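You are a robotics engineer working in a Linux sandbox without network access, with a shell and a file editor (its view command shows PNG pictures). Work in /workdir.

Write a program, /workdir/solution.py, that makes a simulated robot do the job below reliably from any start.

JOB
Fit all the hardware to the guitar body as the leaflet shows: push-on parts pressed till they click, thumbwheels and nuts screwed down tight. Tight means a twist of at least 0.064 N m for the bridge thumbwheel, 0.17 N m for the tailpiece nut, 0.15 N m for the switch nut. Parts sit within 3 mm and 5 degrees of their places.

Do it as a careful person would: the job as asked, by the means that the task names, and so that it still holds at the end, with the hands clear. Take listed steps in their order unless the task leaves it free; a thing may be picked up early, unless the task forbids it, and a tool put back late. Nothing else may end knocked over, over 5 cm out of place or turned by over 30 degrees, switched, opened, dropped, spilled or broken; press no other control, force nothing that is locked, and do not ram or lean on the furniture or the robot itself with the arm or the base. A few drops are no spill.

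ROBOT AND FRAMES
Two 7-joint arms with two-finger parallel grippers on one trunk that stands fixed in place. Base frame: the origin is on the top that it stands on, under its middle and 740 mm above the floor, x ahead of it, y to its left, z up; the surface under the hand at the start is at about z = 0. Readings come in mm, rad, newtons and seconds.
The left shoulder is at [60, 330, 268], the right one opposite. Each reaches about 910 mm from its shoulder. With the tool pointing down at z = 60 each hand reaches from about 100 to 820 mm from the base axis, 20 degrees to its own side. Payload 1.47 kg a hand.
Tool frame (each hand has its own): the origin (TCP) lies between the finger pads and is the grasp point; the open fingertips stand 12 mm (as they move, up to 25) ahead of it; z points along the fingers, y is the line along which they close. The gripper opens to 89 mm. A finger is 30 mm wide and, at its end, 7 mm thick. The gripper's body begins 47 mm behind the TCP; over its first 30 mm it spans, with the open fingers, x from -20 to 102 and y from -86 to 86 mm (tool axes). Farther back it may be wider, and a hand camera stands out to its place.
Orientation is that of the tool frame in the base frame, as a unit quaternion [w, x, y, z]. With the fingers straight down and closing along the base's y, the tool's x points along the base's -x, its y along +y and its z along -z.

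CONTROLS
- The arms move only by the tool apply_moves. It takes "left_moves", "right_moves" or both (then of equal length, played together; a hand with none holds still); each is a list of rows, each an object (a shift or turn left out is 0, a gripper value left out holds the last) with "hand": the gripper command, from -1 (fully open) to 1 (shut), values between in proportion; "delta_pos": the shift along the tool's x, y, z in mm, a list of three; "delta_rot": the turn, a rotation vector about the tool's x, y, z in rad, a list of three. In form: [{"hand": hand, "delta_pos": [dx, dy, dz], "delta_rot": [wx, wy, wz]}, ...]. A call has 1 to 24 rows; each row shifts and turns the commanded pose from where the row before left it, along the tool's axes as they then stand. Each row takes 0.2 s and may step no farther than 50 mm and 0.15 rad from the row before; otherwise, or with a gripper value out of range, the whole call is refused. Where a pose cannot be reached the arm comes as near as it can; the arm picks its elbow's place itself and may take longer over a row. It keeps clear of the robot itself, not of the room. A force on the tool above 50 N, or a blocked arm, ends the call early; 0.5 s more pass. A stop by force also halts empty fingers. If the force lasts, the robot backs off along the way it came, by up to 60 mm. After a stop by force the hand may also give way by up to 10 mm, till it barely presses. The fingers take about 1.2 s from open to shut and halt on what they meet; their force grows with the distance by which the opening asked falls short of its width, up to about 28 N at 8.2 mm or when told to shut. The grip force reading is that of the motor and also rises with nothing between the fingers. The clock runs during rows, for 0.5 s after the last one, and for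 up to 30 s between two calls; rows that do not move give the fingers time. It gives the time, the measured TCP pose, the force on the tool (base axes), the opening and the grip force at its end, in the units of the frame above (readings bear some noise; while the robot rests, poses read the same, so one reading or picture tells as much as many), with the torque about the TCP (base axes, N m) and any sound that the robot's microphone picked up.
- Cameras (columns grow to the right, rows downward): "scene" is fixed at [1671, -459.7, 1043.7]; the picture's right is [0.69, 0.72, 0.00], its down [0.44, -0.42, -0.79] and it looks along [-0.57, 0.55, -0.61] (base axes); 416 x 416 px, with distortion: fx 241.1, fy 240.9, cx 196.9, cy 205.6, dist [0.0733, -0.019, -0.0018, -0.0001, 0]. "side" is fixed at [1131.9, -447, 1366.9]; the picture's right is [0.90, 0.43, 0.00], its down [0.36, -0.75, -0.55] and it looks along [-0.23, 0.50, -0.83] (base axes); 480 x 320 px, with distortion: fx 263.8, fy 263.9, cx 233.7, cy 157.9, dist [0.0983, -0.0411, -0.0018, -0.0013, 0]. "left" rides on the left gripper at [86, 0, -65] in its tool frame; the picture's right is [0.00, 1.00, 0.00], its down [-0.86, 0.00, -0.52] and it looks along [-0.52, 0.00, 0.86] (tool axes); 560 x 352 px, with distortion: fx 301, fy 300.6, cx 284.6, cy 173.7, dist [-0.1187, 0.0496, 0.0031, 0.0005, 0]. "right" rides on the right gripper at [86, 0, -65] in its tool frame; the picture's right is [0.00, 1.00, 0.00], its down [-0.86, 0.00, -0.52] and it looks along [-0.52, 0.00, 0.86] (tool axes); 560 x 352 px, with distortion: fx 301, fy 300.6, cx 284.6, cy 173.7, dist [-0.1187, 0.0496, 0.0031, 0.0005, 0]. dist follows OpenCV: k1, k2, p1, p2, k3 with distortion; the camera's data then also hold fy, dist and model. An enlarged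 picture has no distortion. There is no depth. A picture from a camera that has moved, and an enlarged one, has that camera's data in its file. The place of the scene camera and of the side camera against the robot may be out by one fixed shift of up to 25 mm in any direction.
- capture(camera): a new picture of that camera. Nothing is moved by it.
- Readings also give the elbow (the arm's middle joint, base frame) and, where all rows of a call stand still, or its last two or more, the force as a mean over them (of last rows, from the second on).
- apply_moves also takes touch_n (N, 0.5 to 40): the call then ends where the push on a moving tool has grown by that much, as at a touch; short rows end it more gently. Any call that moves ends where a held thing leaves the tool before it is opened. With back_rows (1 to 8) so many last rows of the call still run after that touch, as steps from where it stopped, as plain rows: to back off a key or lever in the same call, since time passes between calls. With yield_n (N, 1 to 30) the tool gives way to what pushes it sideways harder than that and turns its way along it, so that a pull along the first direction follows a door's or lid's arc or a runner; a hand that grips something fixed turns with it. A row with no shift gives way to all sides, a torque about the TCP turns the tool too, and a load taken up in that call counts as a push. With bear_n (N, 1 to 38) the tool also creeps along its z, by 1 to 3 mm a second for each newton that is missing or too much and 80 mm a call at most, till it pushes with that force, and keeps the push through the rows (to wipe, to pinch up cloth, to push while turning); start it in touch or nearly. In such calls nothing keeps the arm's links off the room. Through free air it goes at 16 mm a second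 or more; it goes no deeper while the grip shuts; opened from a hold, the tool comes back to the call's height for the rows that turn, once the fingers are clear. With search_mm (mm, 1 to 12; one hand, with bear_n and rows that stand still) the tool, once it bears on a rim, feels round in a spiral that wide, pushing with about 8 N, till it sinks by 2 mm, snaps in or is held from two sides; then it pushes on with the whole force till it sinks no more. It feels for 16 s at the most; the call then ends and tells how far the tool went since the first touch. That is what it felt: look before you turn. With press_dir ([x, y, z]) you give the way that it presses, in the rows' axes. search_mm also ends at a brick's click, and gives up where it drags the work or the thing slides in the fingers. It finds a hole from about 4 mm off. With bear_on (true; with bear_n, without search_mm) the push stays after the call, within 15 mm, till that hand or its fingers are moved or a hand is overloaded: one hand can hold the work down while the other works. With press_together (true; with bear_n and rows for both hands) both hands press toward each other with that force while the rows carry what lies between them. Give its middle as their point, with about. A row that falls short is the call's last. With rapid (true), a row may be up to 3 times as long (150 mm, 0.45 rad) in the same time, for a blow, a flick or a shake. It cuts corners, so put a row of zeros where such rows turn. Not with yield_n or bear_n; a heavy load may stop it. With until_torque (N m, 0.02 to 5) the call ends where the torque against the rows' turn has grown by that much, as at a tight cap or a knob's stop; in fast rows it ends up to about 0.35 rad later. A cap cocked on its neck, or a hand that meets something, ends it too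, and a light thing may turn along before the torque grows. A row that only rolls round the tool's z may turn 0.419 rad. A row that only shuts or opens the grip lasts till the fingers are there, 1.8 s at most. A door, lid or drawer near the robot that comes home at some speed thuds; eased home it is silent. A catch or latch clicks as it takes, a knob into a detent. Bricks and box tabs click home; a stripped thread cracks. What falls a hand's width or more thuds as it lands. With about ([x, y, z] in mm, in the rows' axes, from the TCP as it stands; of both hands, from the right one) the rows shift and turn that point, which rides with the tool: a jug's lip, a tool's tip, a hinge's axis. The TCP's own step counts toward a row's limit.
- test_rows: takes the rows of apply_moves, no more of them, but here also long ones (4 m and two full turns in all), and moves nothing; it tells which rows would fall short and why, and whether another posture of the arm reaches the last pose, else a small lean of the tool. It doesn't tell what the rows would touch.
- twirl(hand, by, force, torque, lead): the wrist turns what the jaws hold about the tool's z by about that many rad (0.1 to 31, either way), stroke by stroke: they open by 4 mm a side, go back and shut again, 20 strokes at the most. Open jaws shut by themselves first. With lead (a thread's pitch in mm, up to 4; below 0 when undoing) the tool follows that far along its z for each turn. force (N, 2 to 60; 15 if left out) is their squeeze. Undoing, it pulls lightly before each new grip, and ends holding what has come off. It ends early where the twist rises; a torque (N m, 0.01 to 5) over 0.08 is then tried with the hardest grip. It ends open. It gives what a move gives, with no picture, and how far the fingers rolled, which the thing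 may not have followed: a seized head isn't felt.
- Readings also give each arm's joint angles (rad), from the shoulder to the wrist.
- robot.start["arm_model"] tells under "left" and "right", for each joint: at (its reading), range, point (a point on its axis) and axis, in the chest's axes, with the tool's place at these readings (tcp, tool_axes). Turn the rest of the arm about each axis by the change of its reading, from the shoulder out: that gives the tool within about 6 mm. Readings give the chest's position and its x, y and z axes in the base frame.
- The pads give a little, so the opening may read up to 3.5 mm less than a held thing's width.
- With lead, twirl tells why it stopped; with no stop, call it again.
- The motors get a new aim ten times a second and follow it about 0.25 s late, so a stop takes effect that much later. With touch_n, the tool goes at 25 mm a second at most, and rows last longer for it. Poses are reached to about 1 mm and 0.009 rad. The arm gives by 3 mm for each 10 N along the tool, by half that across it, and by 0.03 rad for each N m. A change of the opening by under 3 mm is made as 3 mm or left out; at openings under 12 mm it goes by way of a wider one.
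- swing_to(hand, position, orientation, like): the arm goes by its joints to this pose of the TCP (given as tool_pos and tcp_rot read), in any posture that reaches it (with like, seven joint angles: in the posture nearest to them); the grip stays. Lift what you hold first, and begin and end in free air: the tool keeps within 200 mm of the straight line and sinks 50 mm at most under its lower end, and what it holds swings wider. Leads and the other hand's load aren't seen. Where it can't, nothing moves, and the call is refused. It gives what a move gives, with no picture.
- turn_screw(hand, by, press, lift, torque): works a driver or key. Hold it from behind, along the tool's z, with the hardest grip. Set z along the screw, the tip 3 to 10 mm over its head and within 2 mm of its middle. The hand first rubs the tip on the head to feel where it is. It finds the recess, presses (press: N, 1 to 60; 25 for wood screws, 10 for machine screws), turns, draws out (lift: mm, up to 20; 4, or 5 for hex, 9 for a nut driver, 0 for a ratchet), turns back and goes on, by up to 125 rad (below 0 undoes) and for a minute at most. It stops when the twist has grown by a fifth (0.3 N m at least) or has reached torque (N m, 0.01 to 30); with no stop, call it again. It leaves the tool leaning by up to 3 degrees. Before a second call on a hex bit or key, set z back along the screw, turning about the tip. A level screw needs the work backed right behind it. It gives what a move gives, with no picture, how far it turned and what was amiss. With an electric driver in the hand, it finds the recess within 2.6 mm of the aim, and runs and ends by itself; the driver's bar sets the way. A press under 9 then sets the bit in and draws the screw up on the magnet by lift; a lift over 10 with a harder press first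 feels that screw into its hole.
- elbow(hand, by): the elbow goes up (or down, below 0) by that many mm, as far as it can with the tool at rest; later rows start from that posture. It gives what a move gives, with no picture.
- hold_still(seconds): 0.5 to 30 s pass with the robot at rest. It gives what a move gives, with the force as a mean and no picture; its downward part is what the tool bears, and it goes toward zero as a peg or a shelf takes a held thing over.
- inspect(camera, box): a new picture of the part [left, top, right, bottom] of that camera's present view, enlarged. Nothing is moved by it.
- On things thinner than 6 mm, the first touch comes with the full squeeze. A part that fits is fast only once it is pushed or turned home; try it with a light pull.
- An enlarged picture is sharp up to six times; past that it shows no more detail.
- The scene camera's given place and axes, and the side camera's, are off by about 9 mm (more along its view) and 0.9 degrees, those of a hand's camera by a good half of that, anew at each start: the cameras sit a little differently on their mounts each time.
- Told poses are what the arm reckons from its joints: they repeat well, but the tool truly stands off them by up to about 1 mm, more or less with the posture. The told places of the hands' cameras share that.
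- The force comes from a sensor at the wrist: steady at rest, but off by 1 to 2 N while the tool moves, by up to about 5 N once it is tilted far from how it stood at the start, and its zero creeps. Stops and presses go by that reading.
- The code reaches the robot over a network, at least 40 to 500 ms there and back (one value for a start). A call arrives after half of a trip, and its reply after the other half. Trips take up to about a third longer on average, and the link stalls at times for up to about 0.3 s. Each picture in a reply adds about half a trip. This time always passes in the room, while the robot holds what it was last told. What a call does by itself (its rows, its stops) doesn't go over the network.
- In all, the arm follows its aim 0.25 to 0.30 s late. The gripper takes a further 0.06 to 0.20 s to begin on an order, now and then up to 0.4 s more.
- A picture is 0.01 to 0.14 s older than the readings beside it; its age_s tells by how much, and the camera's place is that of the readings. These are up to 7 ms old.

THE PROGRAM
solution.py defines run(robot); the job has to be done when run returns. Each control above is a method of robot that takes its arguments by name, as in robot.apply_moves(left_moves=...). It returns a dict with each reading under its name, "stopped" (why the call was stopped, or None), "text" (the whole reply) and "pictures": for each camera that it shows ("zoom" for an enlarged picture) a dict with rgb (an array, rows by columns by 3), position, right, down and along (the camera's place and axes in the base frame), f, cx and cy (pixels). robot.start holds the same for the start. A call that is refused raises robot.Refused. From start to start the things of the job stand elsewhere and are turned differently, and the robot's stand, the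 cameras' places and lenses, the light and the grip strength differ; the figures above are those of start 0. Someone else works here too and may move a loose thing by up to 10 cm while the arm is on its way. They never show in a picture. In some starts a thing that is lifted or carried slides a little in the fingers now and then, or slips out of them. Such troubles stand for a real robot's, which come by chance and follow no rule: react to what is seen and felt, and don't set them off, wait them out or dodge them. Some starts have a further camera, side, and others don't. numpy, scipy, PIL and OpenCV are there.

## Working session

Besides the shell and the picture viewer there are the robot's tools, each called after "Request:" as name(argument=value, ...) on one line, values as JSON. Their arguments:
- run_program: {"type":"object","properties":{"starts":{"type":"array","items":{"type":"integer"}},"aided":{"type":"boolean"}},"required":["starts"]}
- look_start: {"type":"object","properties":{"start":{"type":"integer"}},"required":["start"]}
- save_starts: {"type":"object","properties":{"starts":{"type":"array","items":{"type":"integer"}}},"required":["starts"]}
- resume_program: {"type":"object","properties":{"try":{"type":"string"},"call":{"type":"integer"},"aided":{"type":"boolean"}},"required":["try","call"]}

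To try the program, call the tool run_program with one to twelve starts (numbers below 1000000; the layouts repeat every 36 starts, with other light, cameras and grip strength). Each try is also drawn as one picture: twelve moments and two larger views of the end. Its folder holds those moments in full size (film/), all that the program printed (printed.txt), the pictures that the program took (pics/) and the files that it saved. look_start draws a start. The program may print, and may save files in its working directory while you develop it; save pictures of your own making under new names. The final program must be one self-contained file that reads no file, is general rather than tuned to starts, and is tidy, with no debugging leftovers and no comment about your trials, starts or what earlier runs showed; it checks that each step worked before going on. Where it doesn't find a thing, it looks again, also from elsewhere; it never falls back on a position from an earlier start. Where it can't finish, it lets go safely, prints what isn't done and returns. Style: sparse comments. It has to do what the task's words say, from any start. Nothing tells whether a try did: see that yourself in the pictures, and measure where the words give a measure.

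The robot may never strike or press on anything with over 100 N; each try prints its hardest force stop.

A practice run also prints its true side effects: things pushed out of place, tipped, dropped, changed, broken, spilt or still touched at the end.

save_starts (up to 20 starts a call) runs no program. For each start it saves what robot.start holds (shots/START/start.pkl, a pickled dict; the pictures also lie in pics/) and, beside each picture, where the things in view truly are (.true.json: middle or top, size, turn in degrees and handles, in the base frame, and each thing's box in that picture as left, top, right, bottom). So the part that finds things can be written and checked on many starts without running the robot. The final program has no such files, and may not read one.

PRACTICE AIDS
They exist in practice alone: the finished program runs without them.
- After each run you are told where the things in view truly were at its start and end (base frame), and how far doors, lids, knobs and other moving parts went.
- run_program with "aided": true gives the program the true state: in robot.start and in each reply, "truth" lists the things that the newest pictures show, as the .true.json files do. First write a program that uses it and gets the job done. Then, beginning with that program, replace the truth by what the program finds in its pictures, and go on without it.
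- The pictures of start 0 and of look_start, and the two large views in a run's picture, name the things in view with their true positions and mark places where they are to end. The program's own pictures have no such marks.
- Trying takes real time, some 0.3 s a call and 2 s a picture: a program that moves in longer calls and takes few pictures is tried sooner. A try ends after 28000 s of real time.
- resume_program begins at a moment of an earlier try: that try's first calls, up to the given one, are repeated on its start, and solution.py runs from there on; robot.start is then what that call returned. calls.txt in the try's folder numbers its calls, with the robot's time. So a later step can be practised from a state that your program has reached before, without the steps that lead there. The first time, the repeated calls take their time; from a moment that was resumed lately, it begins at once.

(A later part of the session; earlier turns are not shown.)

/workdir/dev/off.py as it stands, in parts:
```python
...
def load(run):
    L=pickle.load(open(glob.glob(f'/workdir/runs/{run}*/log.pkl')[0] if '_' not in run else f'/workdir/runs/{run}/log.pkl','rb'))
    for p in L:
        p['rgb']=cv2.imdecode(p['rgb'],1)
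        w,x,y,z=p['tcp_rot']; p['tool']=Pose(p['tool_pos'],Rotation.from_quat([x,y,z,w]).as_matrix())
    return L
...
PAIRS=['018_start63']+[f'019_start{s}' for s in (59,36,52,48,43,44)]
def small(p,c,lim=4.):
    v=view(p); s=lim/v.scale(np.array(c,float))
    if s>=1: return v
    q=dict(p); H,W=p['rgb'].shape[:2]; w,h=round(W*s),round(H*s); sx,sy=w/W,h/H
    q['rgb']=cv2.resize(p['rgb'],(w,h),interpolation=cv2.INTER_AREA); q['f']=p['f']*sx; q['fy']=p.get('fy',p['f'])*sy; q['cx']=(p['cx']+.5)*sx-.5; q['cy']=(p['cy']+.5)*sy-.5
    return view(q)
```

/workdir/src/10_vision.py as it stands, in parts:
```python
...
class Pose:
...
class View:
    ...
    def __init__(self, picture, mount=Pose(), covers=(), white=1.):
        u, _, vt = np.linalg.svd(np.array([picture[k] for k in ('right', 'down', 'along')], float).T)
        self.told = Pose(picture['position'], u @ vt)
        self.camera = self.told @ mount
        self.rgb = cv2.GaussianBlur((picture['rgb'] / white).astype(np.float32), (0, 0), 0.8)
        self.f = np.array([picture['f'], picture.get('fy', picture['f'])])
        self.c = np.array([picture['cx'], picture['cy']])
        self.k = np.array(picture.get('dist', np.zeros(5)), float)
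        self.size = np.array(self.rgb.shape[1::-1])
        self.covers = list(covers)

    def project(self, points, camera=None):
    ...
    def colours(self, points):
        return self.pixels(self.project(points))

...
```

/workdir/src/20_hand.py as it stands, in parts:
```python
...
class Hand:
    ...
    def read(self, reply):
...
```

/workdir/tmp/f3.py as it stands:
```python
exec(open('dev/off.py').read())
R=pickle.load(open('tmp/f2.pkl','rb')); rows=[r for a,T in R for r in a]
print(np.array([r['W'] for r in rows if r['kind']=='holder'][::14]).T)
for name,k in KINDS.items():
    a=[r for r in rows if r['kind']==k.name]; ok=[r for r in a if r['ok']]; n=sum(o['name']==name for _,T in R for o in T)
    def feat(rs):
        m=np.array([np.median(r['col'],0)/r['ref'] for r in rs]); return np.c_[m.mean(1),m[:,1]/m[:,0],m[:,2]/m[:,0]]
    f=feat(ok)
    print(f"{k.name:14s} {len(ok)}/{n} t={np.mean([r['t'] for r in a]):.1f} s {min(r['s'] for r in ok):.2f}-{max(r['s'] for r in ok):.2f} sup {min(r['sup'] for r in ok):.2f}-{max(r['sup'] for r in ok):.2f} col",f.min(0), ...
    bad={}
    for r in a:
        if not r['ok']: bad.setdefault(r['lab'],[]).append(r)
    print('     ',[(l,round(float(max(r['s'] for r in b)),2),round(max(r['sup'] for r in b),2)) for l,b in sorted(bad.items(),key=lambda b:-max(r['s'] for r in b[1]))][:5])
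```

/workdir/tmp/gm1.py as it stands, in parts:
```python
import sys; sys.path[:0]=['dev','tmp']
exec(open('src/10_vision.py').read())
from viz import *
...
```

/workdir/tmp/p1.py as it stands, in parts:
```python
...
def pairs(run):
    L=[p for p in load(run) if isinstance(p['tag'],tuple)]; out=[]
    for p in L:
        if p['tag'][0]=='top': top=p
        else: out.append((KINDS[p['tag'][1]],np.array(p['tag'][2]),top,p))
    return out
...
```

View /workdir/tmp/a.png

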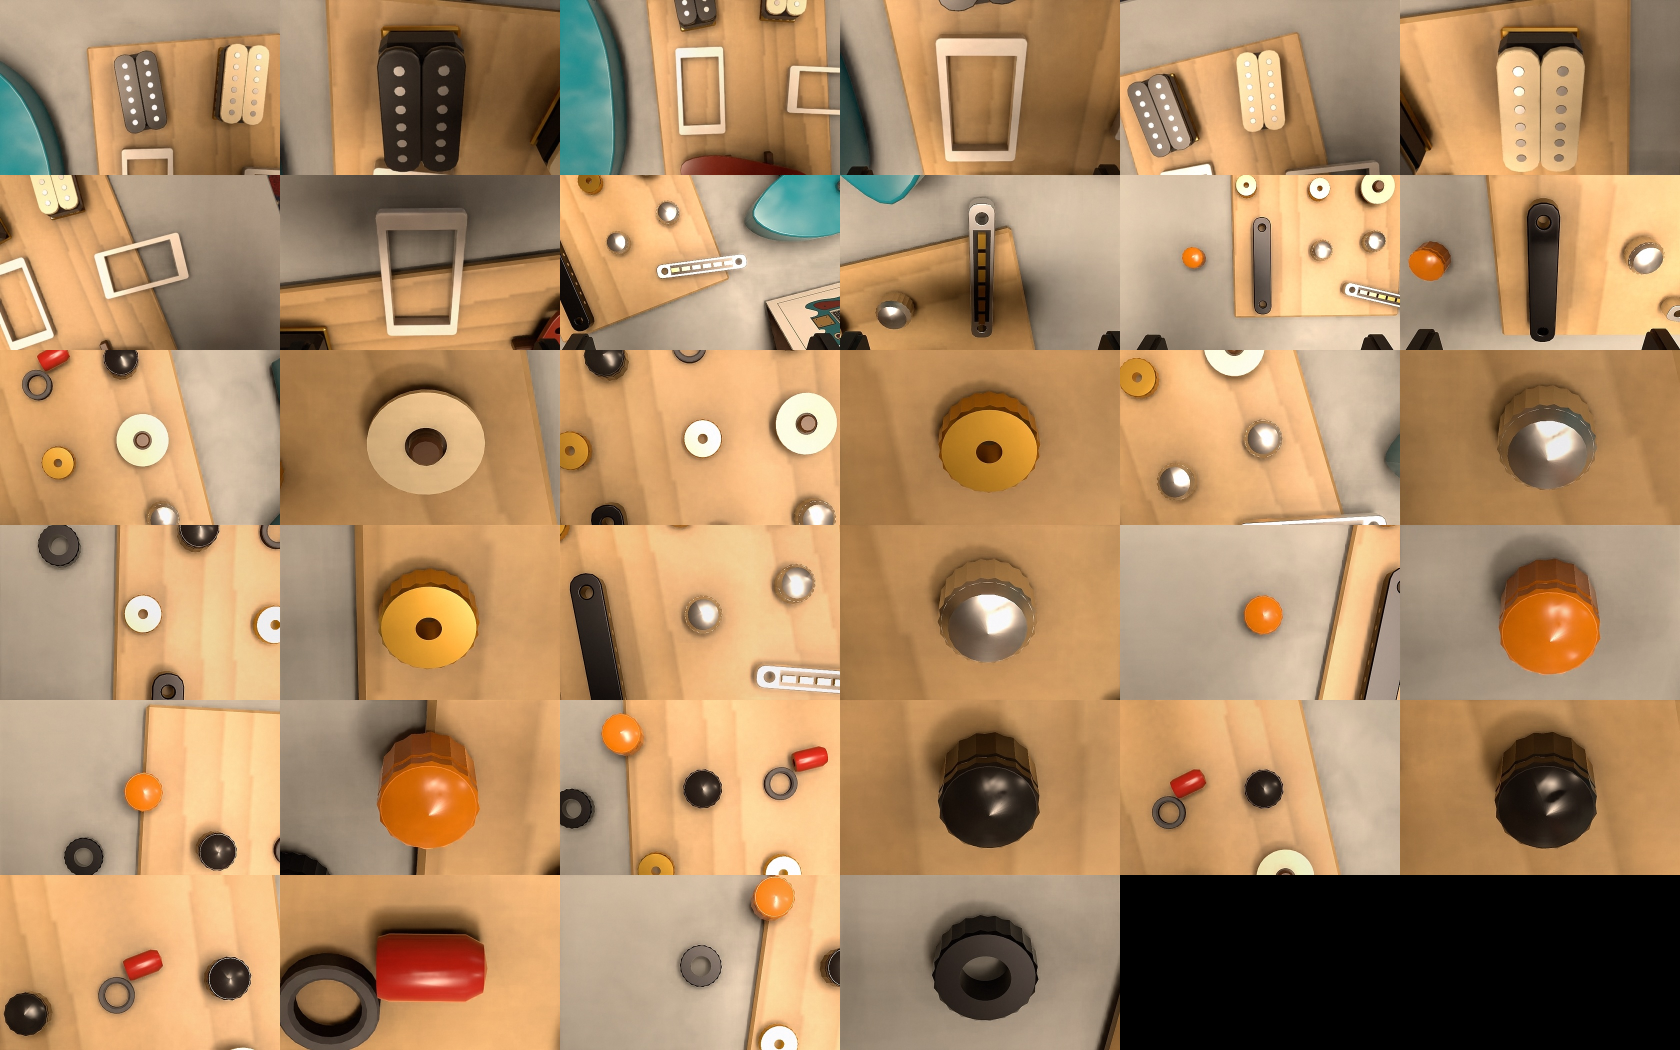

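```bash
cd /workdir; export OMP_NUM_THREADS=1 OPENBLAS_NUM_THREADS=1; cat tmp/f2.py; python3 tmp/f3.py | cut -c1-260; grep -h -A1 twirl runs/01[0-3]*/printed.txt | cut -c1-420 | head -12
```

```text
exec(open('dev/off.py').read())
from multiprocessing import Pool
cv2.setNumThreads(1)
def white(L,h,G,M):
    c=[]
    ring=np.concatenate([raised(BODY,0)*[1,s,1] for s in (1.2,1.3)]); ring=G(ring[np.abs(ring[:,0])<130])
    for p in L:
        if p['tag']=='cal' and p['hand']==h:
            v=view(p,M); c.append(v.colours(ring[v.shows(ring)]))
    c=np.concatenate(c); return np.median(c/c.mean(1,keepdims=True),0)
def one(run):
    L=load(run); T=things(L); rows=[]
    for h in ('left','right'):
        G,M=cal2(run,h); W=white(L,h,G,M)
        V=[view(p,M) for p in L if p['tag'].startswith('tile') and p['hand']==h]
        for kind in list(KINDS.values())+[HOLDER]:
            t=time.time(); found=[]
            rolls={TIP:(0,math.pi/2),BRIDGE:(0,math.pi/2)}.get(kind,(0,))
            for v in V:
                c=v.on_level([v.size/2],8.)[0]
                for dy in (-110,0,110):
                    for dx in (-55,55):
                        found+=[(s,p,v) for s,p in matches(kind,v,c+[dx,dy,0],58,rolls)]
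            found.sort(key=lambda f:-f[0]); keep=[]
            for f in found:
                if all(distance(f[1](kind.middle),k[1](kind.middle))>12 for k in keep): keep.append(f)
            t=time.time()-t
            for s,p,v in keep[:14]:
                p2,sup=align(kind.shape,[v],p,[3,3,.1,3,3,5 if kind.period or kind is TIP else 0],(6,4,3))
                c=p2(kind.middle)
                o=min(T,key=lambda o:distance(o['centre'][:2],c[:2])); d=distance(o['centre'][:2],c[:2])
                lab=o['name'] if d<(20 if kind is GUARD else 10) else '-'
                col=v.colours(p2(kind.skin))/W; ref=np.median(v.rgb[::4,::4].mean(2))
                rows.append(dict(run=run,h=h,kind=kind.name,ok=KINDS.get(lab) is kind,lab=lab,s=s,sup=sup,col=col,ref=ref,c=c,d=d,t=t,W=W))
    return rows,T
if __name__=='__main__':
    with Pool(2) as P: R=P.map(one,SURVEY)
    pickle.dump(R,open('tmp/f2.pkl','wb'))
[[1.13 1.12 1.1  1.1  1.15 1.07 1.16 1.13 1.14 1.12 1.13 1.12 1.12 1.15 1.05 1.03]
 [1.01 1.   1.01 0.99 1.   1.02 1.   1.   1.   1.01 1.01 1.01 1.01 1.   1.02 1.03]
 [0.86 0.88 0.89 0.91 0.85 0.91 0.84 0.87 0.86 0.86 0.86 0.87 0.88 0.85 0.94 0.95]]
bridge         8/8 t=2.9 s 0.42-0.65 sup 0.64-0.86 col [0.96 0.84 0.46] [1.89 1.15 1.31]
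      [('-', 0.67, 0.75), ('tailpiece', 0.53, 0.63), ('guitar body', 0.44, 0.46), ('switch tip', 0.44, 0.5)]
tailpiece      8/8 t=1.8 s 0.65-0.80 sup 0.70-0.91 col [0.19 0.85 0.86] [0.75 0.98 1.05]
      [('-', 0.65, 0.79), ('saddle bridge', 0.47, 0.59), ('switch tip', 0.42, 0.41)]
switch washer  8/8 t=0.6 s 0.61-0.74 sup 0.80-0.91 col [1.42 0.92 0.8 ] [1.67 1.13 1.09]
      [('volume knob', 0.37, 0.47), ('-', 0.36, 0.62), ('tone knob', 0.36, 0.52), ('tailpiece nut', 0.35, 0.44), ('switch nut', 0.34, 0.44)]
black pickup   9/8 t=2.0 s 0.29-0.49 sup 0.69-0.89 col [0.19 0.83 0.76] [1.1  0.97 0.96]
      [('-', 0.48, 0.63), ('cream pickup', 0.46, 0.85), ('tailpiece', 0.43, 0.56), ('pickup ring', 0.35, 0.55), ('saddle bridge', 0.34, 0.47)]
cream pickup   8/8 t=2.0 s 0.36-0.46 sup 0.77-0.85 col [1.24 0.89 0.72] [1.6  0.94 0.82]
      [('black pickup', 0.49, 0.89), ('-', 0.48, 0.63), ('tailpiece', 0.43, 0.56), ('pickup ring', 0.35, 0.55), ('saddle bridge', 0.34, 0.47)]
pickup ring    16/16 t=1.8 s 0.40-0.80 sup 0.81-0.98 col [1.45 0.95 0.93] [2.08 1.13 1.16]
      [('-', 0.53, 0.71), ('cream pickup', 0.38, 0.58), ('black pickup', 0.37, 0.58), ('guitar body', 0.36, 0.34), ('pickguard', 0.25, 0.32)]
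thumbwheel     16/16 t=0.6 s 0.50-0.71 sup 0.71-0.92 col [0.63 0.74 0.22] [1.96 1.13 1.33]
      [('switch nut', 0.72, 0.74), ('tone knob', 0.69, 0.87), ('volume knob', 0.66, 0.83), ('-', 0.63, 0.8), ('switch tip', 0.62, 0.57)]
tailpiece nut  16/16 t=0.7 s 0.47-0.59 sup 0.63-0.77 col [0.65 0.85 0.72] [1.11 0.96 0.95]
      [('tone knob', 0.8, 0.95), ('switch nut', 0.78, 0.87), ('volume knob', 0.78, 0.9), ('bridge thumbwheel', 0.76, 0.91), ('-', 0.67, 0.79)]
orange knob    16/16 t=0.8 s 0.59-0.77 sup 0.72-0.84 col [0.47 0.52 0.04] [0.9  0.57 0.1 ]
      [('tone knob', 0.77, 0.87), ('switch nut', 0.74, 0.74), ('bridge thumbwheel', 0.73, 0.79), ('-', 0.67, 0.74), ('switch tip', 0.65, 0.56)]
black knob     16/16 t=0.8 s 0.61-0.77 sup 0.74-0.87 col [0.11 0.69 0.53] [0.28 0.84 0.78]
      [('volume knob', 0.77, 0.84), ('switch nut', 0.74, 0.74), ('bridge thumbwheel', 0.73, 0.79), ('-', 0.67, 0.74), ('switch tip', 0.65, 0.56)]
switch nut     8/8 t=0.6 s 0.46-0.75 sup 0.77-0.88 col [0.03 0.73 0.64] [0.85 0.98 1.05]
      [('tone knob', 0.68, 0.7), ('volume knob', 0.64, 0.74), ('bridge thumbwheel', 0.6, 0.71), ('-', 0.6, 0.67), ('switch tip', 0.57, 0.49)]
switch tip     7/7 t=1.0 s 0.38-0.64 sup 0.72-0.82 col [0.41 0.29 0.23] [0.78 0.39 0.34]
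      [('switch washer', 0.6, 0.78), ('-', 0.6, 0.77), ('tailpiece nut', 0.59, 0.7), ('tone knob', 0.55, 0.72), ('black pickup', 0.49, 0.69)]
pickguard      10/8 t=3.6 s 0.36-0.58 sup 0.34-0.84 col [0.53 0.46 0.4 ] [1.45 0.86 0.86]
      [('-', 0.48, 0.54), ('tailpiece', 0.45, 0.62), ('switch tip', 0.42, 0.43), ('pickup ring', 0.4, 0.56), ('saddle bridge', 0.38, 0.5)]
  #23 t=76 twirl l {'by': 10, 'force': 15, 'torque': 0.09, 'lead': 1.0} p=[504.4, -112.5, 71.2] F=[-0.1, 0.1, -0.3] Mz=-0.01 w=34.3 g=0.1  ['fingers rolled: 10.001', 'strokes: 5']
  #25 t=114 twirl l {'by': 10, 'force': 15, 'torque': 0.09, 'lead': 1.0} p=[503.9, -112.7, 70.3] F=[0.0, 0.0, -0.5] Mz=0.0 w=34.3 g=0.1 STOP:the twist at the wrist rose to the torque asked for ['fingers rolled: 8.046', 'strokes: 5', 'stopped: the twist at the wrist rose to the torque asked for']
  #27 t=126 twirl l {'by': 10, 'force': 15, 'torque': 0.09, 'lead': 1.0} p=[504.1, -112.6, 70.1] F=[-0.2, 0.0, -0.3] Mz=-0.01 w=34.3 g=0.0 STOP:the twist at the wrist rose to the torque asked for ['fingers rolled: 0.035', 'strokes: 2', 'stopped: the twist at the wrist rose to the torque asked for']
  #29 t=127 apply_moves l  p=[504.3, -111.9, 109.8] F=[-0.3, 0.6, 0.0] Mz=0.0 w=34.3 g=0.0  
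--
  #19 t=104 twirl l {'by': 25, 'force': 20, 'torque': 0.09, 'lead': 1.0} p=[504.5, -112.9, 69.4] F=[-0.1, -0.2, -0.1] Mz=-0.01 w=34.3 g=0.1 STOP:the twist at the wrist rose to the torque asked for ['fingers rolled: 17.994', 'strokes: 8']
bottom at 42.608333333333334
--
  #80 t=264 twirl r {'by': 25, 'force': 20, 'torque': 0.22, 'lead': 1.0} p=[583.4, -156.4, 84.8] F=[0.0, -0.1, -0.2] Mz=0.02 w=34.3 g=0.1  ['fingers rolled: 19.024', 'strokes: 7']
  #81 t=325 twirl r {'by': 25, 'force': 20, 'torque': 0.22, 'lead': 1.0} p=[584.4, -156.5, 81.2] F=[0.3, 0.4, -0.2] Mz=0.03 w=34.3 g=0.1  ['fingers rolled: 15.708', 'strokes: 6']
  #82 t=349 twirl r {'by': 25, 'force': 20, 'torque': 0.22, 'lead': 1.0} p=[583.7, -157.5, 80.4] F=[0.2, 0.8, -0.3] Mz=0.03 w=34.3 g=0.0 STOP:the twist at the wrist rose to the torque asked for ['fingers rolled: 2.339', 'strokes: 3']
bottom at 53.608333333333334
```

```bash
cd /workdir; export OMP_NUM_THREADS=1 OPENBLAS_NUM_THREADS=1; python3 - <<'E'
import re
p='src/10_vision.py'; s=open(p).read()
s=s.replace("""        self.covers = list(covers)
""","""        self.grey = np.median(self.rgb[::4, ::4].mean(2))
        self.covers = list(covers)
""")
open(p,'w').write(s)
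E
cat > tmp/k1.py <<'E'
__name__='x'; exec(open('tmp/p1.py').read()); __name__='__main__'
def feat(c,ref):
    r,g,b=(c+4).T; return np.array([np.median(r+g+b)/3/ref, np.percentile(g/r,25), np.median((g-b)/r)])
R=pickle.load(open('tmp/f2.pkl','rb')); rows=[r for a,T in R for r in a]
F={}
for r in rows:
    if r['ok']: F.setdefault(r['kind'],[[],[],[]])[0].append(feat(r['col'],r['ref']))
S=pickle.load(open('tmp/p1.pkl','rb'))
for run,res in zip(PAIRS,S):
    for (k,c,a,b),r in zip(pairs(run),res):
        for i,p in enumerate((a,b)):
            v=small(p,c); F[k.name][i+1].append(feat(v.colours(Pose(r[3],r[4])(k.skin)),v.grey))
for n,f in F.items():
    print(f'{n:14s}',' | '.join(f'{np.min(x,0)} {np.max(x,0)}' for x in f if x))
E
python3 tmp/k1.py; grep -h "stopped" runs/01[0-3]*/calls.txt | head -3; grep -rh "commanded" runs/00[5-9]*/printed.txt | head -2 | cut -c1-500
```

```text
bridge         [ 1.    0.78 -0.16] [1.92 1.13 0.37] | [ 0.56  0.74 -0.15] [2.17 1.06 0.48] | [0.32 0.56 0.11] [1.11 0.81 0.52]
tailpiece      [ 0.22  0.87 -0.06] [0.78 0.98 0.01] | [ 0.42  0.94 -0.05] [ 0.55  0.97 -0.02] | [ 0.15  0.78 -0.01] [0.29 0.9  0.1 ]
switch washer  [1.44 0.92 0.  ] [1.71 1.12 0.12] | [1.39 0.92 0.02] [1.44 1.09 0.11] | [1.33 0.9  0.14] [1.43 0.91 0.15]
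thumbwheel     [ 0.65  0.74 -0.2 ] [1.99 1.13 0.51] | [ 1.22  0.85 -0.14] [1.62 1.14 0.39] | [0.68 0.72 0.47] [1.3  0.76 0.53]
tailpiece nut  [0.68 0.82 0.  ] [1.16 0.94 0.08] | [ 0.96  0.94 -0.02] [ 1.09  0.96 -0.  ] | [0.87 0.88 0.02] [1.03 0.93 0.03]
orange knob    [0.49 0.52 0.44] [0.95 0.56 0.5 ] | [0.69 0.53 0.44] [0.76 0.57 0.52] | [0.74 0.52 0.46] [0.88 0.56 0.49]
black knob     [0.14 0.74 0.05] [0.32 0.85 0.14] | [0.18 0.78 0.04] [0.23 0.83 0.1 ] | [0.18 0.75 0.04] [0.27 0.82 0.12]
switch nut     [ 0.05  0.79 -0.07] [0.87 0.97 0.07] | [ 0.36  0.91 -0.05] [ 0.62  0.97 -0.02] | [ 0.21  0.82 -0.04] [0.47 0.91 0.06]
switch tip     [0.43 0.22 0.05] [0.83 0.3  0.06] | [0.49 0.19 0.02] [0.75 0.29 0.06] | [0.35 0.15 0.04] [0.73 0.24 0.09]
black pickup   [ 0.23  0.82 -0.  ] [1.13 0.96 0.07] | [ 0.47  0.91 -0.01] [1.01 0.96 0.01] | [0.16 0.78 0.02] [0.76 0.92 0.08]
cream pickup   [1.27 0.89 0.12] [1.65 0.92 0.16] | [1.4  0.91 0.11] [1.47 0.93 0.13] | [1.29 0.9  0.14] [1.5  0.91 0.14]
pickup ring    [ 1.49  0.92 -0.04] [2.13 1.11 0.02] | [ 1.36  0.96 -0.07] [1.91 1.09 0.02] | [ 1.48  0.93 -0.02] [1.93 0.96 0.04]
pickguard      [ 0.58  0.35 -0.01] [1.49 0.76 0.06]
```

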